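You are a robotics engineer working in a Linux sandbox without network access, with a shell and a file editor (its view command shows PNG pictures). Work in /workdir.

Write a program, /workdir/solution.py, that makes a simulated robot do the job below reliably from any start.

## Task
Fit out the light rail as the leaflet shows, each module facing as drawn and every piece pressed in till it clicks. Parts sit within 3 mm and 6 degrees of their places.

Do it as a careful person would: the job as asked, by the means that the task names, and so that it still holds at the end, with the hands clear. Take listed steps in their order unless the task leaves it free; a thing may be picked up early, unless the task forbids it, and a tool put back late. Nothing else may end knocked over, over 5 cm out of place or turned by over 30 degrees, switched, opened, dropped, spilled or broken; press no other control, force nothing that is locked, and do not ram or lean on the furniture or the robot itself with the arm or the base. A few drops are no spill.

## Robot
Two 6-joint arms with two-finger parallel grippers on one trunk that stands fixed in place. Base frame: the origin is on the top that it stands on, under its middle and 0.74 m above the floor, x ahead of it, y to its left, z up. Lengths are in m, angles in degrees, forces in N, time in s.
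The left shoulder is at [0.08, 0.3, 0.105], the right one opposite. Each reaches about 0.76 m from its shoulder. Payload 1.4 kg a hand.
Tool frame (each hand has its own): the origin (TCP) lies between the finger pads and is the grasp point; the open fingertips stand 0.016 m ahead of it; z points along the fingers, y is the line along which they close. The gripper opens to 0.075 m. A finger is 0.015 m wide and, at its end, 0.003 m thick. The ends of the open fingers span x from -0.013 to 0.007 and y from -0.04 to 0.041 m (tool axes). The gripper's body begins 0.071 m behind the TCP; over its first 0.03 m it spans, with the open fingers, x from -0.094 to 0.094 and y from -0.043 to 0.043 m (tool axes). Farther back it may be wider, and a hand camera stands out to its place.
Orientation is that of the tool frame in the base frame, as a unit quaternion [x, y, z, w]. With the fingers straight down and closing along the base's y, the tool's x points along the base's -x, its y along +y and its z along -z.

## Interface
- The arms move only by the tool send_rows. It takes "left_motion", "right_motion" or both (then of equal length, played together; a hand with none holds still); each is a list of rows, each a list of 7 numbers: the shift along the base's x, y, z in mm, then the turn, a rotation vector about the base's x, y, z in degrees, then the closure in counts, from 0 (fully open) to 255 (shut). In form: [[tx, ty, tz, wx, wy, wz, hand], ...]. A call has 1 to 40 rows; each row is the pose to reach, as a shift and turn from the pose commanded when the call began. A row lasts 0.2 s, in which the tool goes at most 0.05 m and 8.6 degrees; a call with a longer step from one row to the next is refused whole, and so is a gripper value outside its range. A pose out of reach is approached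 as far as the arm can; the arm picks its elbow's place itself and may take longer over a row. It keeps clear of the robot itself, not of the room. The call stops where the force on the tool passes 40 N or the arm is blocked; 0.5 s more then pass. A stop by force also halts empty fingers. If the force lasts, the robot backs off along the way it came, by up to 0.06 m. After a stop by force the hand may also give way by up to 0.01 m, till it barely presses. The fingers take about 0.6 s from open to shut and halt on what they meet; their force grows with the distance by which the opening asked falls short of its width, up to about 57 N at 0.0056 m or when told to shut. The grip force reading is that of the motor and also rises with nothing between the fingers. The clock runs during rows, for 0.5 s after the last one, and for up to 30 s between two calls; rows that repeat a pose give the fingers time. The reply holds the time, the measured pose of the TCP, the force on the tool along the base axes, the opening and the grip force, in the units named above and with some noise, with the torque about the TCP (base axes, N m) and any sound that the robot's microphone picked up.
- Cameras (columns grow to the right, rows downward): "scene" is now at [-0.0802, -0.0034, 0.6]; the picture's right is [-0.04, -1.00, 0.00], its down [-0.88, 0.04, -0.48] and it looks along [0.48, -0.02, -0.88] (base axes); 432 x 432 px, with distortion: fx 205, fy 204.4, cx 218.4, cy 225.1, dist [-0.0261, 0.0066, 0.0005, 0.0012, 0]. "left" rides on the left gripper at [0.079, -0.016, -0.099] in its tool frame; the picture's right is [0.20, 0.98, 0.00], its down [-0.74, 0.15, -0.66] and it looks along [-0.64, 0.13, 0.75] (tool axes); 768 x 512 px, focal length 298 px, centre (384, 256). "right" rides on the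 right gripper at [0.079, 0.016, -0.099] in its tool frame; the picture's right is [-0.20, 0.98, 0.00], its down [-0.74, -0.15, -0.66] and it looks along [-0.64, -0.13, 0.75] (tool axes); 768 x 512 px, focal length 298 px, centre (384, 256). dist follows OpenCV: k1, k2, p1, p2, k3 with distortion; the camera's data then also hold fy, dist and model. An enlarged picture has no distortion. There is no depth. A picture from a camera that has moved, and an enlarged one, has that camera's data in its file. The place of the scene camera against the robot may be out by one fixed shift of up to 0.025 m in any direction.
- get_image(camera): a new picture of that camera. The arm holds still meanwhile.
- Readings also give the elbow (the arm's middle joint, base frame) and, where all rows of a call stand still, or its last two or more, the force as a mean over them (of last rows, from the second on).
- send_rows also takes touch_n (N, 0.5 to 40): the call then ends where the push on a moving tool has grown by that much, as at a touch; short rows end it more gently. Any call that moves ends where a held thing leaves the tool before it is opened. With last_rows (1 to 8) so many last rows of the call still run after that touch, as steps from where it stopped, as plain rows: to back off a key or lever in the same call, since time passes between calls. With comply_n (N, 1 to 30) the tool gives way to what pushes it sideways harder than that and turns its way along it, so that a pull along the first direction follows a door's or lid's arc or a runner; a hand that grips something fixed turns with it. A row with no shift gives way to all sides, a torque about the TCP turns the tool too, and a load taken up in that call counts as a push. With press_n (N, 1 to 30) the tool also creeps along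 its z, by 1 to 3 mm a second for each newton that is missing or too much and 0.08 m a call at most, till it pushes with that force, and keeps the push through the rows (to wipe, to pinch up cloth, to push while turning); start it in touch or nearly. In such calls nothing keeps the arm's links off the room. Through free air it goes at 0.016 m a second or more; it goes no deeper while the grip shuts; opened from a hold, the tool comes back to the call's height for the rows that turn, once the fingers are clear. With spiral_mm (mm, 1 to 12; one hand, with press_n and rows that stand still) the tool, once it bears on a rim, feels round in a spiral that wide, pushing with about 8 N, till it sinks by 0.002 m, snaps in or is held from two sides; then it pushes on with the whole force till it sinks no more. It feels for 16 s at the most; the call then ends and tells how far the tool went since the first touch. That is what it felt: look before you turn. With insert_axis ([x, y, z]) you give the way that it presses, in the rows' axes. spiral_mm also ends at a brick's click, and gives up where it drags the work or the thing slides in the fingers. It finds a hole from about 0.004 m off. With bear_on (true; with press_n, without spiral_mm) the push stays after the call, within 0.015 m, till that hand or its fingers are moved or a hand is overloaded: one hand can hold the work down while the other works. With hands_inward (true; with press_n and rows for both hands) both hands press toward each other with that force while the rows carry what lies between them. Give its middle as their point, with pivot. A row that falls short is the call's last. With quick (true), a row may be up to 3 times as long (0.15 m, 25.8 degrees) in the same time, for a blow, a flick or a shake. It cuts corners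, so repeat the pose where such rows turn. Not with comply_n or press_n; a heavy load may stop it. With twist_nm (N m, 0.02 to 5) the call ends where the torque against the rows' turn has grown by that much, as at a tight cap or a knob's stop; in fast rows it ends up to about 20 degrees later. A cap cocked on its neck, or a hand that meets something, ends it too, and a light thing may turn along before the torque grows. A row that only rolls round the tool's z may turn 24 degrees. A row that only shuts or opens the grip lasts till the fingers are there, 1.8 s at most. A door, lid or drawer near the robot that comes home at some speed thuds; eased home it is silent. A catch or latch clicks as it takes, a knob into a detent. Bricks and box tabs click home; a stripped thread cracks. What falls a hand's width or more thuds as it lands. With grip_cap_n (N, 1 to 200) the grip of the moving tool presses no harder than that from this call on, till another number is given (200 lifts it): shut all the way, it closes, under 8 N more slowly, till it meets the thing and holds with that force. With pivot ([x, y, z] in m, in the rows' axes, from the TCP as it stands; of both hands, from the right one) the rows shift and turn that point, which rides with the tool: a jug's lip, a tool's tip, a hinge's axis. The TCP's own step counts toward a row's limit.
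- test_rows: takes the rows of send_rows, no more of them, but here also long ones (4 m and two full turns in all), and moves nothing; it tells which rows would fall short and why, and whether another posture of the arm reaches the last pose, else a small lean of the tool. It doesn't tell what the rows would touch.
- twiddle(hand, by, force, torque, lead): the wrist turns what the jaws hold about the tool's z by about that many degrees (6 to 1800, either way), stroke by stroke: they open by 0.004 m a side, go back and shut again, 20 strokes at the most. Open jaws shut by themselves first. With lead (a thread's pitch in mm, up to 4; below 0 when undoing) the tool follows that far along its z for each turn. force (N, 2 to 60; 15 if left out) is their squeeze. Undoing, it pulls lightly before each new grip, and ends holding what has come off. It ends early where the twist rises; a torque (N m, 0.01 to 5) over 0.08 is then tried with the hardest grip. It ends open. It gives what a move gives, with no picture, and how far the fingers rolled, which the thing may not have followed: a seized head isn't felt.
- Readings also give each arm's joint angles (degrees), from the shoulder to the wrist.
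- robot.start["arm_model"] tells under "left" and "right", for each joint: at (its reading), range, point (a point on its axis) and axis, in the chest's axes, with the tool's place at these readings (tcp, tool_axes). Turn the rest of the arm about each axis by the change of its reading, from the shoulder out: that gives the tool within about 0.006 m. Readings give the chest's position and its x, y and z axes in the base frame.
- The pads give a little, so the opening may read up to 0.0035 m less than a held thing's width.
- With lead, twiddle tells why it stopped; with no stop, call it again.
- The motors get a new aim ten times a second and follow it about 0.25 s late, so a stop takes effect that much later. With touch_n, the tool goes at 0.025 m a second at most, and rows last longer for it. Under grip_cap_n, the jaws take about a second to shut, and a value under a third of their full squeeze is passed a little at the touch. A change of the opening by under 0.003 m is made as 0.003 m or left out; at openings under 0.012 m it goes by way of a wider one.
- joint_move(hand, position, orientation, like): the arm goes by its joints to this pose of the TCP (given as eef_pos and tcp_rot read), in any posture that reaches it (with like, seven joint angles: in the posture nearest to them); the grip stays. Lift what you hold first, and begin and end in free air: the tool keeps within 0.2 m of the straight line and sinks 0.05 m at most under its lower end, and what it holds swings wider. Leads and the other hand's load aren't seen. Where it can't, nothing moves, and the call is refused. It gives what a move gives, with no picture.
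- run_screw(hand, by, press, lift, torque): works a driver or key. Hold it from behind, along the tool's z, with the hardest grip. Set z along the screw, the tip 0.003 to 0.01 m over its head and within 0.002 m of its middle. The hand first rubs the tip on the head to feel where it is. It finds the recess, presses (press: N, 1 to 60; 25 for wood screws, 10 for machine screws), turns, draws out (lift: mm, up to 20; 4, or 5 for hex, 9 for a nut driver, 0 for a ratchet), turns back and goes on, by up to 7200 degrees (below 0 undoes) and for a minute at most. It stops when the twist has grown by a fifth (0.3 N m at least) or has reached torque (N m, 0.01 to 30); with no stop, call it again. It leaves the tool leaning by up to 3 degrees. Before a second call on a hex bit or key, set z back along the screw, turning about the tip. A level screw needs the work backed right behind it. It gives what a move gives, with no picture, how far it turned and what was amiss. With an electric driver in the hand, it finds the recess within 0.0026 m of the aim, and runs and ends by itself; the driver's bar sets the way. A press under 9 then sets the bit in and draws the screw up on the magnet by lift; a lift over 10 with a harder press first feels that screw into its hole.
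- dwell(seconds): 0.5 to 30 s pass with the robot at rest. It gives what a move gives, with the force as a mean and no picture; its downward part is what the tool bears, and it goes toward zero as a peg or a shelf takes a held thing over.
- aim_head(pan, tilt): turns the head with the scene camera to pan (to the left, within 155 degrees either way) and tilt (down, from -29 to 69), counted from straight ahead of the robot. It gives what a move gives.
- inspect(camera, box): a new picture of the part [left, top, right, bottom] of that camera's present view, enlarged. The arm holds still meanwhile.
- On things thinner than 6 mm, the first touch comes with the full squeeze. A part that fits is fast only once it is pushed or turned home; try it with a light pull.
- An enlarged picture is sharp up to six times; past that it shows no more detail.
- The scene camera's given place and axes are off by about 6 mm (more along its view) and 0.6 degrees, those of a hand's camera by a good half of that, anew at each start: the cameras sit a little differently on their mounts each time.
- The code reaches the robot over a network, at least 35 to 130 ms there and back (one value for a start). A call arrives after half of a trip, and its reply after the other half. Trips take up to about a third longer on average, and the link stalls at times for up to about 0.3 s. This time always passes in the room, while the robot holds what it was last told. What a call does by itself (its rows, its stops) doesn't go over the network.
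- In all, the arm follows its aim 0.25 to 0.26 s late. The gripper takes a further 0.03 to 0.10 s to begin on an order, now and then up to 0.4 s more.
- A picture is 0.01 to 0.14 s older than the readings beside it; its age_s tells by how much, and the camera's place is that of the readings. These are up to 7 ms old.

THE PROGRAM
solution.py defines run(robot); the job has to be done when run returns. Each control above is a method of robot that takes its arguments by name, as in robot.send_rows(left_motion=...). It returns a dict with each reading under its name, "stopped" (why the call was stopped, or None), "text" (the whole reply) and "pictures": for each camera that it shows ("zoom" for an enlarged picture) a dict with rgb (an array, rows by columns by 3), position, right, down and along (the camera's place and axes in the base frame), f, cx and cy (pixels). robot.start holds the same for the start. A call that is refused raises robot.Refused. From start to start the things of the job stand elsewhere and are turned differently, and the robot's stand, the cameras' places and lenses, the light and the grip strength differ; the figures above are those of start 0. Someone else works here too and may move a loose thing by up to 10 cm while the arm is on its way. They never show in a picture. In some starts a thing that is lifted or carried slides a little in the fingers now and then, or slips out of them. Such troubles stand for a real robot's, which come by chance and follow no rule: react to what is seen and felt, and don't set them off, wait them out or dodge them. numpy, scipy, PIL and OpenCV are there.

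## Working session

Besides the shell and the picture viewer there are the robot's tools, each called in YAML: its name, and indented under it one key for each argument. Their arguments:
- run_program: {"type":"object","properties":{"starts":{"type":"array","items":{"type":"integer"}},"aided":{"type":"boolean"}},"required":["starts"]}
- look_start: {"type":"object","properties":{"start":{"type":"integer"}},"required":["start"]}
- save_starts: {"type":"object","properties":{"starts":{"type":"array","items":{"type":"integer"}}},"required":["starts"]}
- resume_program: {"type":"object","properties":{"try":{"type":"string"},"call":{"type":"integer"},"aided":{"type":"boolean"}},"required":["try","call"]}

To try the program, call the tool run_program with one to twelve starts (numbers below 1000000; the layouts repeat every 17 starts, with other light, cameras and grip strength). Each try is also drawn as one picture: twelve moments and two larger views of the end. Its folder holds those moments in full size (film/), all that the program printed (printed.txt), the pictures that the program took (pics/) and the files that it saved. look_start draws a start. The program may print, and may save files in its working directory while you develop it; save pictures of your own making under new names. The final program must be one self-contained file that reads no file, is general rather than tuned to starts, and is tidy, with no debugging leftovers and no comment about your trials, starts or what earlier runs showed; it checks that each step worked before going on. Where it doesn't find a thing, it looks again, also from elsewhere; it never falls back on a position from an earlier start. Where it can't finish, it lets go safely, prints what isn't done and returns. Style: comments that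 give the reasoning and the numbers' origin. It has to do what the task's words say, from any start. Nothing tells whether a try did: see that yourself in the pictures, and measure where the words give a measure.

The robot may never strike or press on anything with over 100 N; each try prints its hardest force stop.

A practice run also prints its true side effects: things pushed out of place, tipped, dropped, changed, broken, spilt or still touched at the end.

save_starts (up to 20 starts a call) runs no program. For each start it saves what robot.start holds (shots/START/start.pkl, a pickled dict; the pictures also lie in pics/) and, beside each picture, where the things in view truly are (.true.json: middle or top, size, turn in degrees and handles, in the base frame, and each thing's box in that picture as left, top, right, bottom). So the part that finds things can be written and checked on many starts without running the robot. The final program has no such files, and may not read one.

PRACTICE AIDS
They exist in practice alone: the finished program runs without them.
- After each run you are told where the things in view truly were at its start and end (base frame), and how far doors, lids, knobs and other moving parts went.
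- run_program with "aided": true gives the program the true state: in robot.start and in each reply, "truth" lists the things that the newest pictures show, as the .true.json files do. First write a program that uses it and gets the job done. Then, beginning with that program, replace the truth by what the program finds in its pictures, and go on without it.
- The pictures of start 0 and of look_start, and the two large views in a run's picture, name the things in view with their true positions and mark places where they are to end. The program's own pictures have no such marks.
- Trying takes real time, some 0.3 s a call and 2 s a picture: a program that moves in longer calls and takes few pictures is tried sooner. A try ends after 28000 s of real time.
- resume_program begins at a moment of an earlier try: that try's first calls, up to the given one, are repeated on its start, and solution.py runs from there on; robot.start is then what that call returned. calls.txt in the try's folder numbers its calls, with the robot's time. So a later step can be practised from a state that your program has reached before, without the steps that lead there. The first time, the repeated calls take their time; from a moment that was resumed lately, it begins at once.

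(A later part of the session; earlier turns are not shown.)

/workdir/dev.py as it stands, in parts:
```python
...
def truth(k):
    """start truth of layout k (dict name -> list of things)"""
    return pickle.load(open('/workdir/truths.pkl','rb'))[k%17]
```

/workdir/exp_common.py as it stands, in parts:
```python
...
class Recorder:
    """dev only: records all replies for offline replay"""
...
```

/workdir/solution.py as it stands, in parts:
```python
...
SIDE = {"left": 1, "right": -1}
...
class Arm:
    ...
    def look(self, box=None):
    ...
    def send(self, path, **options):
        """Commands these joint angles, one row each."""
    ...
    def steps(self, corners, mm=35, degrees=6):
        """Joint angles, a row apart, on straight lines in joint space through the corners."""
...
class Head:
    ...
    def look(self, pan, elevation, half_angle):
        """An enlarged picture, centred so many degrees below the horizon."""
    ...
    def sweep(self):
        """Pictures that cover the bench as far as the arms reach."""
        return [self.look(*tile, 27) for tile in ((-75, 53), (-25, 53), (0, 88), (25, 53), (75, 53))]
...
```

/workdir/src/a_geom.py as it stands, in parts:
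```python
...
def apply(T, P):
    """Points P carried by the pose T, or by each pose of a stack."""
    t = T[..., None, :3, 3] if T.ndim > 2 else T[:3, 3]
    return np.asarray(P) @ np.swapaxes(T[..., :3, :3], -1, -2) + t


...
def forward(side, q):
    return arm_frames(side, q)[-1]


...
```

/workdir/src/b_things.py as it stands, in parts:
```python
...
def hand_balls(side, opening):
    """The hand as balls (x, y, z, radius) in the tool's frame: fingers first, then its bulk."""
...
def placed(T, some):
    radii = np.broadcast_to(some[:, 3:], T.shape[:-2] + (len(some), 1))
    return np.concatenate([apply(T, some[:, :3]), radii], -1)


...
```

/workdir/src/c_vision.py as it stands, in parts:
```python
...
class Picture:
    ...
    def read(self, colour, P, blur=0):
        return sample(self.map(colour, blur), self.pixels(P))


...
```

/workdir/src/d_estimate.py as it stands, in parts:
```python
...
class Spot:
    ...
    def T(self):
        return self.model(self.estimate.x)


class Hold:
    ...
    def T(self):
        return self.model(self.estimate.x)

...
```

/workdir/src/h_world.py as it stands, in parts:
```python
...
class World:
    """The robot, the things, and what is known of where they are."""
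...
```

```bash
cd /workdir && cat src/e_arm.py src/f_head.py src/g_find.py src/h_world.py dev.py exp_common.py t.py
```

```text
# ------------------------------------------------------------------ driving an arm

PLAY = np.array([0.28, 0.68, 0.58, 0.40, 0.28, 0.38])     # degrees that friction holds a joint back


class Link:
    """The robot's controls, and the newest of its readings."""

    def __init__(self, robot):
        self.robot, self.readings = robot, dict(robot.start)

    def call(self, control, **arguments):
        reply = getattr(self.robot, control)(**arguments)
        self.readings.update(reply)
        return reply


def between(A, B, n):
    """n poses on the straight way from A to B, the last of them B."""
    return A @ nudge(np.arange(1, n + 1)[:, None] / n * gap(A, B))


class Arm:
    def __init__(self, link, estimate, side):
        self.link, self.estimate, self.side = link, estimate, side
        self.mount = inv(self.read_pose) @ Picture(link.readings["pictures"][side]).T
        # The wrist's readings are the worst; the figures for the mount are the stated ones.
        self.joint_errors = estimate.add([0.7, 0.8, 1.0, 2.0, 2.0, 3.0])
        self.mount_errors = estimate.add(spread(2.2, 0.3))
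        self.aim, self.asked = self.read_pose, FULL_OPENING      # as last commanded
        self.last_looked = self.q

    def reading(self, name):
        return self.link.readings[f"{self.side}_{name}"]

    @property
    def read_pose(self):
        return pose(Rotation.from_quat(self.reading("tcp_rot")).as_matrix(), self.reading("eef_pos"))

    @property
    def q(self):
        return inverse(self.side, self.read_pose) + self.estimate.x[self.joint_errors]

    def model(self, x):
        return forward(self.side, inverse(self.side, self.read_pose) + x[self.joint_errors])

    @property
    def tool(self):
        return forward(self.side, self.q)

    @property
    def opening(self):
        return self.reading("gripper_width")

    def look(self, box=None):
        if box is None:
            data = self.link.call("get_image", camera=self.side)["pictures"][self.side]
        else:
            data = self.link.call("inspect", camera=self.side, box=box)["pictures"]["zoom"]
        return self.picture(data)

    def picture(self, data):
        # The joints' errors change with the posture, by about 0.2 degrees over a long move.
        travel = abs(self.q - self.last_looked).max()
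        self.estimate.loosen(self.joint_errors, 0.03 + 0.2 * np.sqrt(min(travel / 40, 1)))
        self.last_looked, read = self.q, inverse(self.side, self.read_pose)
        picture = Picture(data)
        picture.index = np.r_[self.joint_errors, self.mount_errors]
        picture.model = lambda x: (forward(self.side, read + x[self.joint_errors]) @ self.mount
                                   @ nudge(x[self.mount_errors]))
        picture.T = picture.model(self.estimate.x)
        picture.hide_hand(self.tool, self.opening)
        return picture

    def send(self, path, **options):
        """Commands these joint angles, one row each."""
        poses = forward(self.side, np.array(path) - self.estimate.x[self.joint_errors])
        closure = int(np.clip(round(255 * (1 - self.asked / FULL_OPENING)), 0, 255))
        while True:
            turns = Rotation.from_matrix(poses[:40, :3, :3] @ self.aim[:3, :3].T).as_rotvec(degrees=True)
            n = np.argmax(np.r_[norm(turns) > 130, True])       # rotation vectors wrap at 180
            rows = [[*map(float, 1000 * (T[:3, 3] - self.aim[:3, 3])), *map(float, w), closure]
                    for T, w in zip(poses[:n], turns)]
            reply = self.link.call("send_rows", **{self.side + "_motion": rows}, **options)
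            self.aim, poses = self.read_pose if reply["stopped"] else poses[n - 1], poses[n:]
            if reply["stopped"] or not len(poses):
                return reply

    def steps(self, corners, mm=35, degrees=6):
        """Joint angles, a row apart, on straight lines in joint space through the corners."""
        fine = np.vstack([self.q] + [np.linspace(a, b, 40) for a, b in zip([self.q, *corners], corners)])
        T = forward(self.side, fine)
        moves = gap(T[:-1], T[1:])
        cost = np.max([norm(moves[:, :3]) * 1000 / mm, np.degrees(norm(moves[:, 3:])) / degrees,
                       abs(np.diff(fine, axis=0)).max(1) / (1.5 * degrees)], 0)
        way = np.r_[0, np.cumsum(cost + 1e-9)]
        # Half steps at both ends keep a held part from being jerked.
        n = int(way[-1]) + 2
        marks = np.cumsum(np.r_[0.5, np.ones(n - 2), 0.5])
        return np.array([np.interp(marks * way[-1] / marks[-1], way, joint) for joint in fine.T]).T

    def line_to(self, T, mm=10):
        """Joint angles, a row apart, on the straight way to a tool pose."""
        move = gap(self.tool, T)
        n = 1 + int(max(norm(move[:3]) * 1000 / mm, np.degrees(norm(move[3:])) / 5))
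        return inverse(self.side, between(self.tool, T, n))

    def set_opening(self, width, **options):
        self.asked = width
        return self.send([self.q] * 2, **options)
# ------------------------------------------------------------------ the head

PAN_AXIS = np.array([-0.16, 0, 0.6])


class Head:
    def __init__(self, link, estimate):
        self.link, self.estimate = link, estimate
        self.lens = link.readings["pictures"]["scene"]
        # The stated errors: one shift of up to 25 mm, and the camera's seat on the head.
        self.shift_errors = estimate.add([0.012] * 3)
        self.mount_errors = estimate.add(spread([3, 3, 5], 0.4))

    def look(self, pan, elevation, half_angle):
        """An enlarged picture, centred so many degrees below the horizon."""
        tilt = min(elevation, 69)
        if norm(np.subtract(self.link.readings["head pan, tilt"], (pan, tilt))) > 0.5:
            self.link.call("aim_head", pan=float(pan), tilt=float(tilt))
        f, size = self.lens["f"], len(self.lens["rgb"])
        half = min(f * np.tan(np.radians(half_angle)), size / 2 - 12)
        row = min(self.lens["cy"] + f * np.tan(np.radians(elevation - tilt)), size - half)
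        box = np.array([self.lens["cx"], row] * 2) + half * np.array([-1, -1, 1, 1])
        reply = self.link.call("inspect", camera="scene", box=box.astype(int).tolist())
        picture = Picture(reply["pictures"]["zoom"])
        given = picture.T
        picture.index = np.r_[self.shift_errors, self.mount_errors]
        picture.model = lambda x: shift(*x[self.shift_errors]) @ given @ nudge(x[self.mount_errors])
        picture.T = picture.model(self.estimate.x)
        return picture

    def look_at(self, point, radius):
        way = point - PAN_AXIS
        out = norm(way[:2]) - 0.082          # the camera sits so far ahead of the pan axis
        return self.look(np.clip(heading(way), -150, 150), np.degrees(np.arctan2(-way[2], out)),
                         np.degrees(np.arctan2(radius, np.hypot(out, way[2]))))

    def sweep(self):
        """Pictures that cover the bench as far as the arms reach."""
        return [self.look(*tile, 27) for tile in ((-75, 53), (-25, 53), (0, 88), (25, 53), (75, 53))]
# ------------------------------------------------------------------ finding things anywhere

CELL = 0.005
GRID = np.stack(np.broadcast_arrays(np.arange(-0.35, 0.95, CELL)[:, None],
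                                    np.arange(-0.95, 0.95, CELL), 0.0), -1)


def from_above(pictures, colour, height):
    """A colour's map, laid on a level plane; not a number where no picture shows that plane."""
    maps = np.array([picture.read(colour, GRID + height * Z) for picture in pictures])
    seen = np.isfinite(maps).sum(0)
    return (np.nansum(maps, 0) / np.where(seen, seen, np.nan)).astype(np.float32)


def on_grid(grid_map, P):
    return sample(grid_map, (P[..., 1::-1] - GRID[0, 0, 1::-1]) / CELL)


def smoothed(grid_map, size):
    return cv2.blur(np.nan_to_num(grid_map), (round(size / CELL),) * 2)


def guess_leaflet(pictures):
    """The pose at which the board and its foot cover the most paper and the least of all else."""
    across = np.outer(np.linspace(-0.185, 0.185, 8), X)[:, None]
    board = (across + line(BOARD_FOOT, BOARD_TOP, 6)).reshape(-1, 3)
    foot = (across + line(BOARD_FOOT, -BOARD_FOOT, 4)).reshape(-1, 3)
    normal = Leaflet.board[:3, 1]

    def score(poses, _=None):
        total = 0
        for picture in pictures:
            eye = apply(inv(poses), picture.eye[None])
            # The foot counts where the line of sight to it passes clear of the board.
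            share = ((BOARD_FOOT - foot) @ normal) / ((eye - foot) @ normal)
            cross = foot + share[..., None] * (eye - foot)
            hidden = ((abs(share - 0.5) < 0.5) & (abs(cross[..., 0]) < BOARD_HALF)
                      & (cross[..., 2] < BOARD_TOP[2]))
            for points, facing, shown in ((board, normal, 1), (foot, Z, ~hidden)):
                area = abs(unit(eye - points) @ facing) / np.maximum(norm(eye - points), 0.5) ** 2
                paper = 2 * picture.read("paper", apply(poses, points), 2) - 1
                total += np.nansum(4 * area * shown * paper, 1)
        return total

    def refined(T):
        T = evolve(score, T, spread([25, 25, 0.1], [0.01, 0.01, 8]), spread(50, 20))
        views = [(picture, visible_edges(Leaflet(), T, picture, [])) for picture in pictures]

        def outlined(poses, progress):
            return score(poses) + 2 * sum(likeness(*view, poses, round(4 - 3 * progress))[0] for view in views)

        T = evolve(outlined, T, spread([15, 15, 10], [0.01, 0.01, 3]), spread(12, 3))
        return outlined(T[None], 0.5)[0], T

    # The leaflet stands on the bench, so some bench shows near it.
    likely = (smoothed(from_above(pictures, "paper", 0.08), 0.15)
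              * ramp(smoothed(from_above(pictures, "bench", 0), 0.5), 0, 0.15))[::8, ::8]
    spots = GRID[::8, ::8].reshape(-1, 3)[np.argsort(-likely.ravel())[:250]]
    poses = flat(spots[:, :1], spots[:, 1:2], np.arange(0, 360, 15))
    poses = poses[score(poses.reshape(-1, 4, 4)).reshape(len(spots), -1).argmax(0), range(24)]
    found = [refined(T) for T in poses[np.argsort(-score(poses))[:6]]]
    trace(2, "leaflet", [(round(s), round(heading(T[:3, 0]))) for s, T in found])
    best, T = max(found, key=lambda entry: entry[0])
    return T if best > 80 else None


def guess_rail(pictures, rail, blockers):
    """First a strip of copper and white with bench on both sides, then the pattern along it."""
    copper, white, bench = (from_above(pictures, c, FLOOR) for c in ("copper", "white", "bench"))
    copper, white = smoothed(copper, 0.02), smoothed(white, 0.02)
    strip = np.sqrt(np.minimum(copper, 0.25) * white) * ramp(smoothed(bench, 0.12), 0.1, 0.3)
    seeds = GRID.reshape(-1, 3)[np.argsort(-strip.ravel())[:240:4]]
    poses = flat(seeds[:, :1], seeds[:, 1:2], np.arange(0, 180, 2)).reshape(-1, 1, 4, 4)
    poses = (poses @ pose(t=np.outer(np.arange(-0.18, 0.19, 0.03), X))).reshape(-1, 4, 4)
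    middle = apply(poses, line(-0.19 * X, 0.19 * X, 16))
    score = np.nansum(on_grid(strip, middle) - 0.3 * on_grid(bench, middle), 1)
    T = poses[np.argmax(score)]
    views = [(picture, visible_edges(rail, T, picture, blockers)) for picture in pictures]
    views = [view for view in views if likeness(*view, T[None])[1][0] > 20]

    def match(poses, progress):
        blur = round(1.2 * (1 - progress))
        return sum(likeness(*view, poses, blur)[0] for view in views)

    # The camera's unknown height shows as a shift of the rail along the line of sight.
    ray = T[:3, 3] - pictures[0].eye
    found = [evolve(match, T @ shift(x) @ pose(t=T[:3, :3].T @ ray / ray[2] * z),
                    spread([15, 4, 2], [0.2, 0.2, 1.2]), spread(3, 1))
             for x in (-0.04, 0, 0.04) for z in (-0.02, 0, 0.02)] if views else []
    if not found:
        return None
    found = np.array(found)
    trace(2, "rail", score.max(), match(found, 1))
    return found[np.argmax(match(found, 1))]


def blobs(picture, part, taken, most=3):
    """Middles of patches of the part's colour and size that have bench around them."""
    patch = smoothed(from_above([picture], part.colour, 0.015), 0.025 if part.is_cap else 0.045)
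    around = smoothed(from_above([picture], "bench", 0.015), 0.11)
    score = patch * ramp(around, 0.05, 0.5)
    peaks = (score == cv2.dilate(score, np.ones((7, 7)))) & (score > 0.15)
    points = GRID[peaks][np.argsort(-score[peaks])] + 0.015 * Z
    points = points[~behind(points, picture.eye, taken)]
    kept = []
    for point in points:
        if all(norm(point - other) > 0.025 for other in kept):
            kept.append(point)
    return kept[:most]


def match_part(picture, part, faces, middle, blockers, radius=0.012):
    """The best of the poses in which the part can lie near there, and how well it matches (0 to 1)."""
    steps = np.linspace(-radius, radius, 7)
    offsets = pose(t=np.stack(np.broadcast_arrays(steps[:, None], steps, 0), -1).reshape(-1, 3))
    blur = round(0.0015 * picture.f / norm(middle - picture.eye))
    tried = []
    for face in faces:
        for yaw in range(0, 180 if part.is_cap else 360, 15):
            T = part.resting(face, *middle[:2], yaw)
            edges = visible_edges(part, T, picture, blockers)
            total, count = likeness(picture, edges, offsets @ T, blur)
            tried.append(((total / (count + 15)).max(), (offsets @ T)[np.argmax(total / (count + 15))], face))
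    tried.sort(key=lambda entry: -entry[0])
    best = 0, None
    for _, T, face in tried[:3]:
        T = search(picture, part, T, np.abs(np.r_[face.T @ [0.003, 0.003, 0.001], face.T @ [0.005, 0.005, 0.1]]), blockers)
        total, count = likeness(picture, visible_edges(part, T, picture, blockers), T[None])
        if total[0] / (count[0] + 15) > best[0]:
            best = total[0] / (count[0] + 15), part.resting(face, *T[:2, 3], heading((T[:3, :3] @ face.T)[:, 0]))
    return best
# ------------------------------------------------------------------ the world

class World:
    """The robot, the things, and what is known of where they are."""

    def __init__(self, robot):
        self.link, self.estimate = Link(robot), Estimate()
        self.head = Head(self.link, self.estimate)
        self.arms = [Arm(self.link, self.estimate, side) for side in SIDE]
        self.parts = [Part(*entry) for entry in BUILD]
        self.rail, self.leaflet = Rail(self.parts), Leaflet()

    def where(self, part):
        if part.in_rail is not None:
            return self.rail.spot.T @ part.in_rail
        return part.spot.T if part.spot else None

    def part_boxes(self, but=None):
        return [box for part in self.parts if part is not but and self.where(part) is not None
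                for box in part.boxes(self.where(part))]

    def boxes(self, but=None):
        """All that may hide something from a camera, apart from the robot."""
        return self.part_boxes(but) + [box for thing in (self.rail, self.leaflet)
                                       if thing.spot and thing is not but
                                       for box in thing.boxes(thing.spot.T)]

    def masked(self, picture, own=None):
        """Blanks out the robot, with a margin for what is still unknown of the camera's place."""
        shift_doubt = self.estimate.cover[self.head.shift_errors, self.head.shift_errors].max() ** 0.5
        margin = 0.004 + (0 if own else shift_doubt)
        picture.hide_balls(TRUNK_BALLS, margin)
        for arm in self.arms:
            body = arm_balls(arm.side, arm.q, arm.opening)
            picture.hide_balls(body[norm(body[:, :3] - picture.eye) > 0.21] if arm is own else body, margin)
            T, half = foot_plate(arm.side)
            corners = apply(T, (half + [margin, margin, 0]) * CORNERS)
            if (unit(corners - picture.eye) @ picture.T[:3, 2]).min() > 0.3:
                picture.hide_hull(corners, 0)
        return picture

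    def sight(self, picture, thing, place=None, **options):
        return sight(self.estimate, picture, thing, place or thing.spot, self.boxes(thing), **options)

    def find_leaflet(self, pictures):
        T = guess_leaflet(pictures)
        if T is not None:
            self.leaflet.spot = Spot(self.estimate, flat(*T[:2, 3], heading(T[:3, 0])), 20, 5)
            for picture in pictures:
                self.sight(picture, self.leaflet, frame=Leaflet.board)

    def find_rail(self, pictures):
        T = guess_rail(pictures, self.rail, self.boxes())
        if T is None:
            return
        ray = T[:3, 3] - pictures[0].eye
        self.rail.spot = Spot(self.estimate, flat(*(T[:3, 3] - ray * T[2, 3] / ray[2])[:2], heading(T[:3, 0])), 40, 3)
        self.guess = T

    def find_part(self, pictures, part, faces):
        options = [(*match_part(picture, part, faces, middle, self.boxes(part)), picture)
                   for picture in pictures for middle in blobs(picture, part, self.boxes(part))]
        trace(2, part.name, [round(o[0], 2) for o in options])
        for quality, T, picture in sorted(options, key=lambda option: -option[0]):
            if quality > 0.4:
                part.spot = Spot(self.estimate, T)
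                part.quality = quality
                if self.sight(picture, part, sigma=spread(3, 3)):
                    return True
                part.spot = None
        return False
# offline helpers
import glob,pickle,sys,time,json,os
from montage import montage
for _f in sorted(glob.glob('/workdir/src/[a-h]_*.py')): exec(compile(open(_f).read(),_f,'exec'))
np.set_printoptions(precision=4,suppress=True,linewidth=170)
def bgr(p): return np.ascontiguousarray(p.rgb[...,::-1].clip(0,255).astype(np.uint8))
def draw(im,p,thing,T,blockers=[],col=(0,255,0),r=1):
    e=visible_edges(thing,T,p,blockers)
    for u in p.pixels(apply(T,e['at'])): cv2.circle(im,tuple(u.round().astype(int).tolist()),r,col,-1)
    return im
exec(open('/workdir/exp_common.py').read())
def _fmt(x): return '[%s | %s]'%(' '.join('%.2f'%v for v in x[:3]*1000),' '.join('%.2f'%v for v in np.degrees(x[3:])))

def load_replay(d):
    out=[]
    with open(d+'/replay.pkl','rb') as f:
        while True:
            try: out.append(pickle.load(f))
            except Exception: break
    return out
def decoded(r):
    r=dict(r)
    if isinstance(r.get('pictures'),dict): r['pictures']={k:{**v,'rgb':cv2.imdecode(v['rgb'],1)} for k,v in r['pictures'].items()}
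    return r
class Diverged(BaseException): pass
class Fake:
    fake=1
    class Refused(Exception): pass
    def __init__(s,d,stop=None): s.log=load_replay(d);s.start=decoded(s.log[0][2]);s.k=0;s.stop=stop
    def __getattr__(s,name):
        def f(**a):
            s.k+=1
            if s.k>=len(s.log) or s.log[s.k][0]!=name or s.k==s.stop: raise Diverged('call %d %s'%(s.k,name))
            if 'refused' in s.log[s.k][2]: raise s.Refused(s.log[s.k][2]['refused'])
            return decoded(s.log[s.k][2])
        return f

import re
def truth(k):
    """start truth of layout k (dict name -> list of things)"""
    return pickle.load(open('/workdir/truths.pkl','rb'))[k%17]
import pickle, time, atexit
np.set_printoptions(precision=2,suppress=True,linewidth=200)
def fmt(x): return '[%s | %s]'%(' '.join('%.2f'%v for v in x[:3]*1000),' '.join('%.2f'%v for v in np.degrees(x[3:])))
LEVEL=1
def trace(level,*a):
    if level>LEVEL: return
    print(*[fmt(x) if isinstance(x,np.ndarray) and x.shape==(6,) and abs(x).max()<0.8 else x for x in a])
class Recorder:
    """dev only: records all replies for offline replay"""
    def __init__(s,robot):
        s.robot=robot;s.start=robot.start;s.Refused=robot.Refused;s.n=0
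        s.f=None if type(robot).__name__=='Fake' else open('replay.pkl','wb');s.put('start',{},robot.start)
    def put(s,name,args,reply):
        if not s.f: return
        r=dict(reply)
        if isinstance(r.get('pictures'),dict):
            r['pictures']={k:{**v,'rgb':cv2.imencode('.png',v['rgb'],[cv2.IMWRITE_PNG_COMPRESSION,1])[1]} for k,v in r['pictures'].items()}
        pickle.dump((name,args,r),s.f);s.f.flush()
    def __getattr__(s,name):
        def f(**a):
            try: r=getattr(s.robot,name)(**a)
            except s.Refused as e:
                s.put(name,a,{'refused':str(e)});raise
            s.n+=1;s.put(name,a,r);return r
        return f
exec(open('/workdir/dev.py').read())
LEVEL=int(os.environ.get('L',1))
ims=[]
for k in map(int,sys.argv[1:] or range(17)):
    d=glob.glob(f'runs/01[78]_start{k+17}')[0];t0=time.time()
    w=World(Fake(d));P=[w.masked(p) for p in w.head.sweep()]
    H=[w.masked(a.picture(w.link.robot.start['pictures'][a.side]),a) for a in w.arms];w.find_leaflet(P+H);t1=time.time()
    tl=[t for t in truth(k) if 'leaf' in t['name']]
    L=w.leaflet.spot and w.leaflet.spot.T
    w.find_rail(P);t2=time.time()
    print(k,'leaflet',L is not None and (L[:2,3]*1000).round(),L is not None and round(heading(L[:3,0])),tl and (tl[0]['centre'],tl[0]['yaw']),'rail',w.guess[:3,3]*1000,round(heading(w.guess[:3,0]),1),'t %.1f %.1f'%(t1-t0,t2-t1))
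    for p in P[2:]+H[:1]:
        im=bgr(p);im[p.hidden>0]//=2
        if L is not None: draw(im,p,w.leaflet,L,col=(0,0,255))
        draw(im,p,w.rail,w.guess,r=0);ims.append(cv2.resize(im,(432,432*im.shape[0]//im.shape[1])))
if len(sys.argv)>1: montage(ims,4,'v/sv.png',0.8)
```

```bash
cd /workdir && cat montage.py; ls runs/017_start17 runs/017_start17/pics; export OMP_NUM_THREADS=1 OPENBLAS_NUM_THREADS=1; L=2 python t.py 0 1 10 14 2>&1 | cut -c1-250
```

```text
import sys,cv2,numpy as np
def montage(files,cols,out,scale=1.0,labels=None):
    ims=[]
    for i,f in enumerate(files):
        im=cv2.imread(f) if isinstance(f,str) else f
        im=cv2.resize(im,None,fx=scale,fy=scale,interpolation=cv2.INTER_AREA if scale<1 else cv2.INTER_CUBIC)
        cv2.putText(im,str(labels[i] if labels else i),(5,18),0,0.6,(0,0,255),2)
        ims.append(im)
    h=max(i.shape[0] for i in ims);w=max(i.shape[1] for i in ims)
    rows=(len(ims)+cols-1)//cols
    M=np.zeros((rows*h,cols*w,3),np.uint8)
    for k,im in enumerate(ims): M[k//cols*h:k//cols*h+im.shape[0],k%cols*w:k%cols*w+im.shape[1]]=im
    cv2.imwrite(out,M)
if __name__=='__main__':
    import os
    montage(sys.argv[4:],int(sys.argv[2]),sys.argv[1],float(sys.argv[3]),[os.path.basename(f)[:-4] for f in sys.argv[4:]])
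runs/017_start17:
calls.txt
film
film.png
pics
printed.txt
replay.pkl
solution.py

runs/017_start17/pics:
000_left.json
000_left.png
000_right.json
000_right.png
000_scene.json
000_scene.png
002_zoom.json
002_zoom.png
004_zoom.json
004_zoom.png
007_zoom.json
007_zoom.png
009_zoom.json
009_zoom.png
011_zoom.json
011_zoom.png
013_zoom.json
013_zoom.png
leaflet [(313, 36), (225, -143), (311, 36), (207, -127), (312, 36), (209, -127)]
sight leaflet True 0.95 70 moved [-22.61 -31.56 22.79 | -1.04 -1.02 -1.80] left [-10.00 -14.07 9.46 | 0.30 -0.75 -1.21] sig [31.53 29.36 21.70 | 0.72 3.31 5.96]
rail 2.2649932 [ 60.19  98.66 113.13  66.92 126.21 153.31  66.31 125.27 154.35]
0 leaflet [253. 544.] 35 ([0.266, 0.544, 0.133], 36.0) rail [394.9  225.36  21.01] 44.8 t 2.0 1.9
leaflet [(231, -130), (232, -130), (225, 49), (222, 49), (93, 77), (227, -130)]
sight leaflet True 0.79 34 moved [2.98 -1.88 -1.77 | -6.88 1.70 0.17] left [-4.88 7.75 -8.73 | -2.55 2.42 0.76] sig [33.24 28.41 16.82 | 3.13 4.58 7.08]
rail 1.3289714 [ 80.36 130.36 106.57  55.08  71.74  47.    51.09  53.41  46.09]
1 leaflet [336. 517.] -130 ([0.301, 0.507, 0.133], 52.0) rail [474.97 165.88   0.15] 43.4 t 1.9 1.8
leaflet [(320, -84), (319, -83), (310, 96), (330, 93), (309, 96), (320, -83)]
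sight leaflet False 0.57 51 moved [-7.63 -26.55 -40.69 | 0.17 -0.25 0.18] left [-7.63 -26.55 -40.69 | 0.17 -0.25 0.18] sig [32.02 29.31 21.61 | 0.72 3.31 5.96]
sight leaflet False 0.74 26 moved [-5.36 -25.72 -32.23 | 0.58 0.67 0.95] left [-5.36 -25.72 -32.23 | 0.58 0.67 0.95] sig [32.00 29.37 21.72 | 0.72 3.31 5.96]
sight leaflet False 0.68 30 moved [8.62 -13.44 -3.18 | 0.25 2.83 1.17] left [8.62 -13.44 -3.18 | 0.25 2.83 1.17] sig [30.85 28.20 16.77 | 3.31 4.51 7.04]
rail 4.552825 [344.21 371.2  162.5  346.92 371.31 165.75 282.82 298.08 164.99]
10 leaflet [ 571. -281.] 93 ([0.592, -0.27, 0.133], -86.0) rail [ 239.38 -213.58   -5.18] 89.9 t 2.0 3.6
leaflet [(252, 74), (203, -101), (176, 55), (172, 169), (273, 72), (275, 72)]
sight leaflet False 0.53 38 moved [31.58 0.40 -33.78 | 0.31 -1.95 3.94] left [31.58 0.40 -33.78 | 0.31 -1.95 3.94] sig [31.86 29.45 21.79 | 0.72 3.31 5.96]
sight leaflet True 0.72 36 moved [11.79 5.81 7.27 | -0.80 6.92 0.67] left [5.76 -0.49 13.80 | -0.16 2.59 0.14] sig [29.93 28.78 17.54 | 3.27 4.52 7.05]
rail 3.758636 [ 63.36  82.51 129.6   71.72 100.85 146.46  51.87  77.46 146.27]
14 leaflet [567. 385.] 70 ([0.552, 0.383, 0.133], -104.0) rail [234.36 298.64  18.69] 90.0 t 2.1 3.7
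```

View /workdir/v/sv.png

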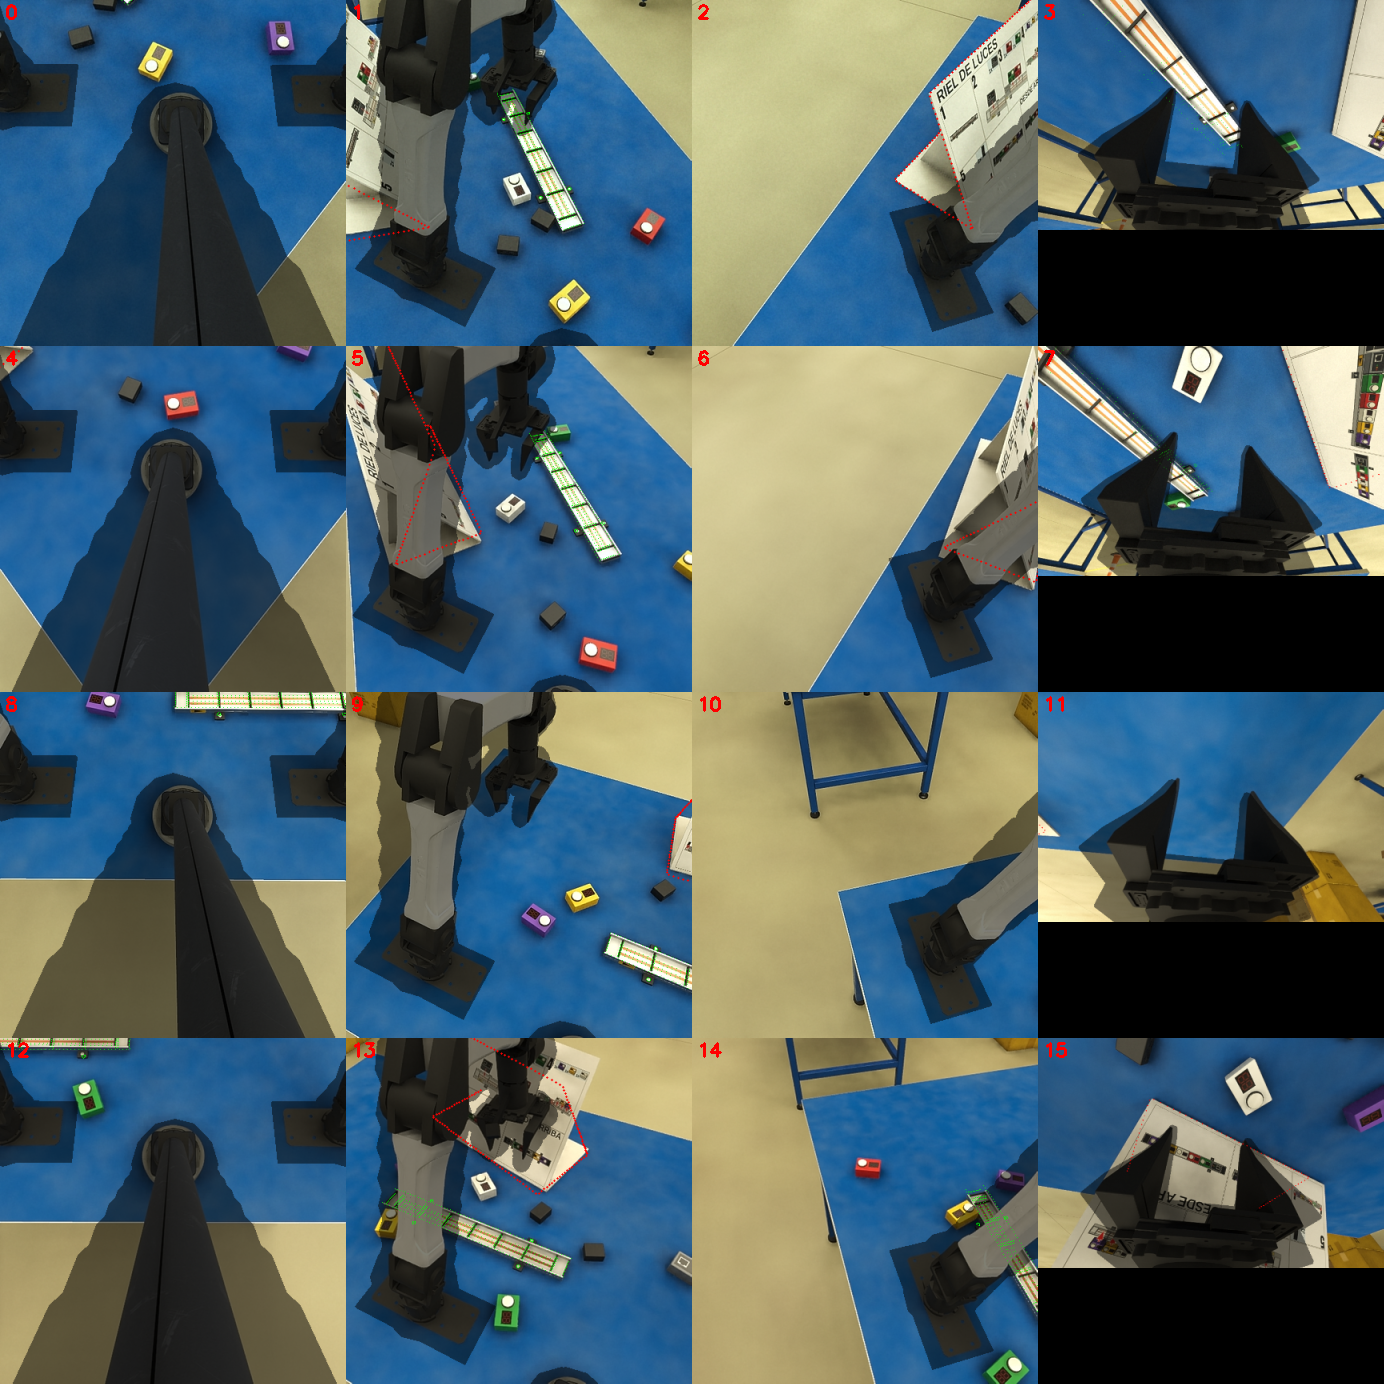

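```bash
cd /workdir && export OMP_NUM_THREADS=1 OPENBLAS_NUM_THREADS=1; cat > /tmp/a.py <<'E'
exec(open('/workdir/dev.py').read())
for q in ([0,-8,62,80,0,0],[0,-8,70,86,0,0],[0,-8,70,86,0,90],[0,-8,70,86,0,-90],[0,-8,72,86,0,110],[0,-8,66,86,0,0],[0,-8,66,86,0,90]):
    q=np.array(q,float);T=forward('left',q);b=placed(T,np.vstack(hand_balls('left',.075)))
    print(q,T[:3,3],T[:3,2],'low',(b[:,2]-b[:,3]).min().round(3),'cam',apply(T,[.079,-.016,-.099]))
q0=np.array([0,25,78,78,0,0.]);q1=np.array([0,-8,66,86,0,0.])
for s in np.linspace(0,1,6):
    q=q0+s*(q1-q0);T=forward('left',q);b=placed(T,np.vstack(hand_balls('left',.075)));low=b[b[:,2]-b[:,3]<0.275]
    print(s,T[:3,3],len(low) and (low[:,0]+low[:,3]).max())
for k in range(17):
    print(k,[(t['name'][:5],*np.round(t['centre'][:2],2).tolist(),round(t['yaw'])) for t in truth(k)])
E
python /tmp/a.py | tr -d "'," 
```

```text
[ 0. -8. 62. 80.  0.  0.] [0.35 0.3  0.36] [ 0.72  0.   -0.69] low 0.345 cam [0.22 0.28 0.37]
[ 0. -8. 70. 86.  0.  0.] [0.32 0.3  0.31] [ 0.53  0.   -0.85] low 0.291 cam [0.2  0.28 0.35]
[ 0. -8. 70. 86.  0. 90.] [0.36 0.26 0.33] [ 0.53  0.   -0.85] low 0.296 cam [0.32 0.18 0.42]
[  0.  -8.  70.  86.   0. -90.] [0.36 0.34 0.33] [ 0.53  0.   -0.85] low 0.296 cam [0.29 0.42 0.41]
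[  0.  -8.  72.  86.   0. 110.] [0.37 0.26 0.33] [ 0.5   0.   -0.87] low 0.294 cam [0.36 0.19 0.43]
[ 0. -8. 66. 86.  0.  0.] [0.32 0.3  0.33] [ 0.59  0.   -0.81] low 0.311 cam [0.2  0.28 0.36]
[ 0. -8. 66. 86.  0. 90.] [0.36 0.26 0.35] [ 0.59  0.   -0.81] low 0.316 cam [0.32 0.18 0.44]
0.0 [0.4  0.3  0.11] 0.4939157322708564
0.2 [0.39 0.3  0.15] 0.4829974529819414
0.4 [0.39 0.3  0.2 ] 0.4628853752128075
0.6000000000000001 [0.37 0.3  0.25] 0.4006662885073793
0.8 [0.35 0.3  0.29] 0.36102134035835826
1.0 [0.32 0.3  0.33] 0
0 [(feed  0.74 0.38 100) (green 0.54 0.5 -39) (red l 0.32 -0.04 165) (white 0.28 0.22 48) (yello 0.12 0.04 155) (purpl 0.16 -0.18 -179) (end c 0.24 0.15 100) (end c 0.16 0.18 19) (light 0.27 0.54 36)]
1 [(feed  0.7 0.45 132) (green 0.65 0.26 127) (red l 0.12 -0.02 100) (white 0.35 0.26 165) (yello 0.37 -0.14 67) (purpl 0.25 -0.24 64) (end c 0.16 0.08 67) (end c 0.32 0.16 96) (light 0.3 0.51 52)]
2 [(feed  0.23 -0.48 -153) (green 0.32 -0.47 71) (red l 0.36 0.11 67) (white 0.37 -0.58 20) (yello 0.14 0.19 161) (purpl 0.32 0.26 -103) (end c 0.34 -0.16 106) (end c 0.14 -0.41 58) (light 0.55 -0.24 -88)]
3 [(feed  0.22 -0.08 144) (green 0.11 -0.14 109) (red l 0.52 0.72 74) (white 0.37 0.04 -74) (yello 0.53 0.55 -177) (purpl 0.33 0.33 -91) (end c 0.42 0.15 101) (end c 0.18 0.01 -70) (light 0.63 -0.03 -130)]
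4 [(feed  0.08 0.08 -5) (green 0.12 -0.14 0) (red l 0.42 0.19 -24) (white 0.18 -0.24 -155) (yello 0.21 0.16 -145) (purpl 0.28 0.08 -144) (end c 0.21 -0.01 -108) (end c 0.03 -0.09 -97) (light 0.54 -0.04 -117)]
5 [(feed  0.25 -0.16 -131) (green -0.04 0.15 101) (red l 0.24 0.27 -80) (white 0.33 0.13 131) (yello 0.62 0.2 10) (purpl 0.45 0.04 79) (end c 0.49 0.48 106) (end c 0.31 0.02 138) (light 0.54 -0.09 -135)]
6 [(feed  0.38 -0.29 92) (green 0.17 -0.5 -6) (red l 0.3 -0.07 -149) (white 0.33 -0.5 -45) (yello 0.21 0.16 -138) (purpl 0.17 -0.02 -125) (end c 0.29 -0.22 -12) (end c 0.34 0.04 103) (light 0.57 -0.06 -97)]
7 [(feed  0.38 0.07 -37) (green 0.12 -0.05 170) (red l 0.08 -0.46 -164) (white 0.16 0.13 167) (yello 0.23 -0.61 68) (purpl 0.0 -0.6 141) (end c 0.31 -0.29 109) (end c 0.4 -0.12 115)]
8 [(feed  0.18 0.06 -19) (green 0.38 0.02 -122) (red l 0.46 0.42 -138) (white 0.44 0.22 101) (yello 0.68 0.35 93) (purpl 0.28 0.32 -77) (end c 0.54 0.29 117) (end c 0.56 0.2 90) (light 0.63 -0.02 -138)]
9 [(feed  0.26 0.04 -30) (green 0.34 -0.06 143) (red l 0.62 0.45 -159) (white 0.06 0.11 73) (yello 0.6 0.67 -44) (purpl 0.35 0.33 144) (end c 0.42 0.41 -54) (end c 0.52 0.28 -93) (light 0.64 0.06 -154)]
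10 [(feed  0.19 -0.63 -72) (green 0.35 -0.62 -26) (red l 0.38 -0.2 -92) (white 0.18 -0.37 92) (yello 0.31 0.09 138) (purpl 0.22 0.15 -103) (end c 0.41 -0.06 -121) (end c 0.37 -0.32 -158) (light 0.59 -0.27 -86)]
11 [(feed  0.32 -0.09 -8) (red l 0.3 -0.0 62) (white 0.38 -0.01 9) (yello 0.17 0.04 -88) (purpl 0.32 0.09 89) (end c 0.41 0.14 -29) (end c 0.36 -0.47 124) (light 0.58 -0.02 -85) (green 0.14 -0.4 74)]
12 [(feed  0.22 -0.06 -138) (green 0.17 -0.2 -19) (red l 0.26 0.22 -38) (white -0.06 0.13 137) (yello 0.68 0.34 -141) (purpl 0.51 0.39 -35) (end c 0.47 0.17 56) (end c 0.36 0.04 105) (light 0.56 -0.01 -138)]
13 [(feed  0.11 0.03 47) (green 0.2 0.0 -119) (red l 0.55 0.5 82) (white 0.49 0.21 97) (yello 0.33 0.28 -141) (purpl 0.64 0.39 -35) (end c 0.72 0.44 176) (end c 0.39 0.11 166) (light 0.57 0.01 -128)]
14 [(feed  0.33 -0.13 -106) (green 0.11 0.15 21) (red l 0.02 0.66 158) (white 0.35 0.34 51) (yello 0.18 0.46 17) (purpl 0.33 0.53 150) (end c 0.34 0.19 -108) (end c 0.29 0.05 -156) (light 0.55 0.38 -104)]
15 [(feed  0.22 -0.06 -38) (green 0.29 -0.2 -2) (red l 0.27 0.32 -4) (white 0.08 0.1 74) (yello 0.58 0.56 -57) (purpl 0.32 0.11 72) (end c 0.54 0.4 -67) (end c 0.52 0.27 -67) (light 0.56 -0.02 -145)]
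16 [(feed  0.02 -0.12 -70) (green 0.31 0.08 37) (red l 0.26 0.28 54) (white 0.48 0.21 -145) (yello 0.38 0.37 -148) (purpl 0.54 0.29 89) (end c 0.48 0.4 88) (end c 0.18 -0.02 -55) (light 0.53 -0.05 -120)]
```

```bash
cd /workdir && cat > exp.py <<'E'
def run(robot):
    w=World(Recorder(robot))
    for a in w.arms:
        s=SIDE[a.side]
        a.send(a.steps([[a.q[0],-8,68,85,0,0],[50*s,-8,68,85,0,0]]))
    w.head.sweep()
    for a in w.arms:
        s=SIDE[a.side]
        for sw,ro in ((90,90),(45,90),(0,90),(-45,90),(-45,0),(0,0),(45,0),(45,-90),(0,-90),(50,0)):
            r=a.send(a.steps([[sw*s,-8,68,85,0,ro*s]]))
            if r['stopped']: print(r['text'])
            if sw!=50: a.look()
E
cat src/[a-h]_*.py exp_common.py exp.py > solution.py
```

```text
(no output)
```

run_program:
  starts: [17,18,19,20,21,22,23,24,25]
  aided: true

```text
start 17: the program ran to its end; ended at 83 s after 52 calls; force stops 0; side effects: none; picture: runs/019_start17/film.png
truly, at the start (base frame, m): feed module middle [0.735, 0.383, 0.013], turned 100.0 degrees; green light module middle [0.541, 0.495, 0.016], turned -39.0 degrees; red light module middle [0.315, -0.045, 0.016], turned 165.0 degrees; white light module middle [0.284, 0.225, 0.016], turned 48.0 degrees; yellow light module middle [0.115, 0.045, 0.016], turned 155.0 degrees; purple light module middle [0.163, -0.184, 0.016], turned -179.0 degrees; end cap middle [0.24, 0.146, 0.011], turned 100.0 degrees; end cap middle [0.163, 0.184, 0.011], turned 19.0 degrees; light rail leaflet middle [0.266, 0.544, 0.133], turned 36.0 degrees
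truly, at the end (base frame, m): feed module middle [0.735, 0.383, 0.013], turned 100.0 degrees; green light module middle [0.541, 0.495, 0.016], turned -39.0 degrees; red light module middle [0.315, -0.045, 0.016], turned 165.0 degrees; white light module middle [0.284, 0.225, 0.016], turned 48.0 degrees; yellow light module middle [0.115, 0.045, 0.016], turned 155.0 degrees; purple light module middle [0.163, -0.184, 0.016], turned -179.0 degrees; end cap middle [0.24, 0.146, 0.011], turned 100.0 degrees; end cap middle [0.163, 0.184, 0.011], turned 19.0 degrees; light rail leaflet middle [0.266, 0.544, 0.133], turned 36.0 degrees

start 18: the program ran to its end; ended at 83 s after 52 calls; force stops 0; side effects: none; picture: runs/019_start18/film.png
truly, at the start (base frame, m): feed module middle [0.698, 0.454, 0.013], turned 132.0 degrees; green light module middle [0.65, 0.261, 0.016], turned 127.0 degrees; red light module middle [0.123, -0.017, 0.016], turned 100.0 degrees; white light module middle [0.35, 0.262, 0.016], turned 165.0 degrees; yellow light module middle [0.367, -0.14, 0.016], turned 67.0 degrees; purple light module middle [0.251, -0.243, 0.016], turned 64.0 degrees; end cap middle [0.155, 0.079, 0.011], turned 67.0 degrees; end cap middle [0.325, 0.157, 0.011], turned 96.0 degrees; light rail leaflet middle [0.301, 0.507, 0.133], turned 52.0 degrees
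truly, at the end (base frame, m): feed module middle [0.698, 0.454, 0.013], turned 132.0 degrees; green light module middle [0.65, 0.261, 0.016], turned 127.0 degrees; red light module middle [0.123, -0.017, 0.016], turned 100.0 degrees; white light module middle [0.35, 0.262, 0.016], turned 165.0 degrees; end cap middle [0.155, 0.079, 0.011], turned 67.0 degrees; end cap middle [0.325, 0.157, 0.011], turned 96.0 degrees; light rail leaflet middle [0.301, 0.507, 0.133], turned 52.0 degrees

start 19: the program ran to its end; ended at 86 s after 52 calls; force stops 0; side effects: none; picture: runs/019_start19/film.png
truly, at the start (base frame, m): feed module middle [0.229, -0.478, 0.013], turned -153.0 degrees; green light module middle [0.32, -0.471, 0.016], turned 71.0 degrees; red light module middle [0.362, 0.109, 0.016], turned 67.0 degrees; white light module middle [0.374, -0.58, 0.016], turned 20.0 degrees; yellow light module middle [0.14, 0.194, 0.016], turned 161.0 degrees; purple light module middle [0.322, 0.264, 0.016], turned -103.0 degrees; end cap middle [0.336, -0.162, 0.011], turned 106.0 degrees; end cap middle [0.137, -0.412, 0.011], turned 58.0 degrees; light rail leaflet middle [0.546, -0.245, 0.133], turned -88.0 degrees
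truly, at the end (base frame, m): red light module middle [0.362, 0.109, 0.016], turned 67.0 degrees; white light module middle [0.374, -0.58, 0.016], turned 20.0 degrees; yellow light module middle [0.14, 0.194, 0.016], turned 161.0 degrees; purple light module middle [0.322, 0.264, 0.016], turned -103.0 degrees; end cap middle [0.137, -0.412, 0.011], turned 58.0 degrees

start 20: the program ran to its end; ended at 85 s after 52 calls; force stops 0; side effects: none; picture: runs/019_start20/film.png
truly, at the start (base frame, m): feed module middle [0.221, -0.075, 0.013], turned 144.0 degrees; green light module middle [0.114, -0.143, 0.016], turned 109.0 degrees; red light module middle [0.523, 0.716, 0.016], turned 74.0 degrees; white light module middle [0.372, 0.04, 0.016], turned -74.0 degrees; yellow light module middle [0.532, 0.546, 0.016], turned -177.0 degrees; purple light module middle [0.329, 0.332, 0.016], turned -91.0 degrees; end cap middle [0.422, 0.15, 0.011], turned 101.0 degrees; end cap middle [0.178, 0.014, 0.011], turned -70.0 degrees; light rail leaflet middle [0.633, -0.029, 0.133], turned -130.0 degrees
truly, at the end (base frame, m): feed module middle [0.221, -0.075, 0.013], turned 144.0 degrees; green light module middle [0.114, -0.143, 0.016], turned 109.0 degrees; white light module middle [0.372, 0.04, 0.016], turned -74.0 degrees; yellow light module middle [0.532, 0.546, 0.016], turned -177.0 degrees; purple light module middle [0.329, 0.332, 0.016], turned -91.0 degrees; end cap middle [0.422, 0.15, 0.011], turned 101.0 degrees; end cap middle [0.178, 0.014, 0.011], turned -70.0 degrees

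start 21: the program ran to its end; ended at 85 s after 52 calls; force stops 0; side effects: none; picture: runs/019_start21/film.png
truly, at the start (base frame, m): feed module middle [0.084, 0.081, 0.013], turned -5.0 degrees; green light module middle [0.115, -0.139, 0.016], turned 0.0 degrees; red light module middle [0.415, 0.193, 0.016], turned -24.0 degrees; white light module middle [0.177, -0.237, 0.016], turned -155.0 degrees; yellow light module middle [0.207, 0.16, 0.016], turned -145.0 degrees; purple light module middle [0.278, 0.08, 0.016], turned -144.0 degrees; end cap middle [0.211, -0.013, 0.011], turned -108.0 degrees; end cap middle [0.034, -0.087, 0.011], turned -97.0 degrees; light rail leaflet middle [0.538, -0.045, 0.133], turned -117.0 degrees
truly, at the end (base frame, m): feed module middle [0.084, 0.081, 0.013], turned -5.0 degrees; green light module middle [0.115, -0.139, 0.016], turned 0.0 degrees; red light module middle [0.415, 0.193, 0.016], turned -24.0 degrees; white light module middle [0.177, -0.237, 0.016], turned -155.0 degrees; yellow light module middle [0.207, 0.16, 0.016], turned -145.0 degrees; purple light module middle [0.278, 0.08, 0.016], turned -144.0 degrees; end cap middle [0.211, -0.013, 0.011], turned -108.0 degrees; end cap middle [0.034, -0.087, 0.011], turned -97.0 degrees

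start 22: the program ran to its end; ended at 82 s after 52 calls; force stops 0; side effects: none; picture: runs/019_start22/film.png
truly, at the start (base frame, m): feed module middle [0.247, -0.16, 0.013], turned -131.0 degrees; green light module middle [-0.044, 0.149, 0.016], turned 101.0 degrees; red light module middle [0.245, 0.269, 0.016], turned -80.0 degrees; white light module middle [0.331, 0.13, 0.016], turned 131.0 degrees; yellow light module middle [0.625, 0.195, 0.016], turned 10.0 degrees; purple light module middle [0.453, 0.044, 0.016], turned 79.0 degrees; end cap middle [0.494, 0.481, 0.011], turned 106.0 degrees; end cap middle [0.307, 0.024, 0.011], turned 138.0 degrees; light rail leaflet middle [0.536, -0.091, 0.133], turned -135.0 degrees
truly, at the end (base frame, m): green light module middle [-0.044, 0.149, 0.016], turned 101.0 degrees; red light module middle [0.245, 0.269, 0.016], turned -80.0 degrees; white light module middle [0.331, 0.13, 0.016], turned 131.0 degrees; yellow light module middle [0.625, 0.195, 0.016], turned 10.0 degrees; purple light module middle [0.453, 0.044, 0.016], turned 79.0 degrees; end cap middle [0.494, 0.481, 0.011], turned 106.0 degrees; end cap middle [0.307, 0.024, 0.011], turned 138.0 degrees

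start 23: the program ran to its end; ended at 86 s after 52 calls; force stops 0; side effects: none; picture: runs/019_start23/film.png
truly, at the start (base frame, m): feed module middle [0.38, -0.286, 0.013], turned 92.0 degrees; green light module middle [0.166, -0.496, 0.016], turned -6.0 degrees; red light module middle [0.297, -0.072, 0.016], turned -149.0 degrees; white light module middle [0.327, -0.496, 0.016], turned -45.0 degrees; yellow light module middle [0.21, 0.16, 0.016], turned -138.0 degrees; purple light module middle [0.166, -0.016, 0.016], turned -125.0 degrees; end cap middle [0.294, -0.22, 0.011], turned -12.0 degrees; end cap middle [0.339, 0.043, 0.011], turned 103.0 degrees; light rail leaflet middle [0.572, -0.056, 0.133], turned -97.0 degrees
truly, at the end (base frame, m): green light module middle [0.166, -0.496, 0.016], turned -6.0 degrees; red light module middle [0.297, -0.072, 0.016], turned -149.0 degrees; yellow light module middle [0.21, 0.16, 0.016], turned -138.0 degrees; purple light module middle [0.166, -0.016, 0.016], turned -125.0 degrees; end cap middle [0.339, 0.043, 0.011], turned 103.0 degrees

start 24: the program ran to its end; ended at 85 s after 52 calls; force stops 0; side effects: none; picture: runs/019_start24/film.png
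truly, at the start (base frame, m): feed module middle [0.377, 0.07, 0.013], turned -37.0 degrees; green light module middle [0.119, -0.053, 0.016], turned 170.0 degrees; red light module middle [0.082, -0.456, 0.016], turned -164.0 degrees; white light module middle [0.162, 0.126, 0.016], turned 167.0 degrees; yellow light module middle [0.233, -0.612, 0.016], turned 68.0 degrees; purple light module middle [0.002, -0.596, 0.016], turned 141.0 degrees; end cap middle [0.306, -0.291, 0.011], turned 109.0 degrees; end cap middle [0.402, -0.116, 0.011], turned 115.0 degrees
truly, at the end (base frame, m): feed module middle [0.377, 0.07, 0.013], turned -37.0 degrees; green light module middle [0.119, -0.053, 0.016], turned 170.0 degrees; red light module middle [0.082, -0.456, 0.016], turned -164.0 degrees; white light module middle [0.162, 0.126, 0.016], turned 167.0 degrees; yellow light module middle [0.233, -0.612, 0.016], turned 68.0 degrees; end cap middle [0.402, -0.116, 0.011], turned 115.0 degrees

start 25: the program ran to its end; ended at 84 s after 52 calls; force stops 0; side effects: none; picture: runs/019_start25/film.png
truly, at the start (base frame, m): feed module middle [0.175, 0.062, 0.013], turned -19.0 degrees; green light module middle [0.382, 0.015, 0.016], turned -122.0 degrees; red light module middle [0.46, 0.418, 0.016], turned -138.0 degrees; white light module middle [0.438, 0.225, 0.016], turned 101.0 degrees; yellow light module middle [0.675, 0.348, 0.016], turned 93.0 degrees; purple light module middle [0.284, 0.317, 0.016], turned -77.0 degrees; end cap middle [0.544, 0.288, 0.011], turned 117.0 degrees; end cap middle [0.565, 0.2, 0.011], turned 90.0 degrees; light rail leaflet middle [0.634, -0.018, 0.133], turned -138.0 degrees
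truly, at the end (base frame, m): feed module middle [0.175, 0.062, 0.013], turned -19.0 degrees; green light module middle [0.382, 0.015, 0.016], turned -122.0 degrees; red light module middle [0.46, 0.418, 0.016], turned -138.0 degrees; white light module middle [0.438, 0.225, 0.016], turned 101.0 degrees; yellow light module middle [0.675, 0.348, 0.016], turned 93.0 degrees; purple light module middle [0.284, 0.317, 0.016], turned -77.0 degrees; end cap middle [0.544, 0.288, 0.011], turned 117.0 degrees; end cap middle [0.565, 0.2, 0.011], turned 90.0 degrees
```

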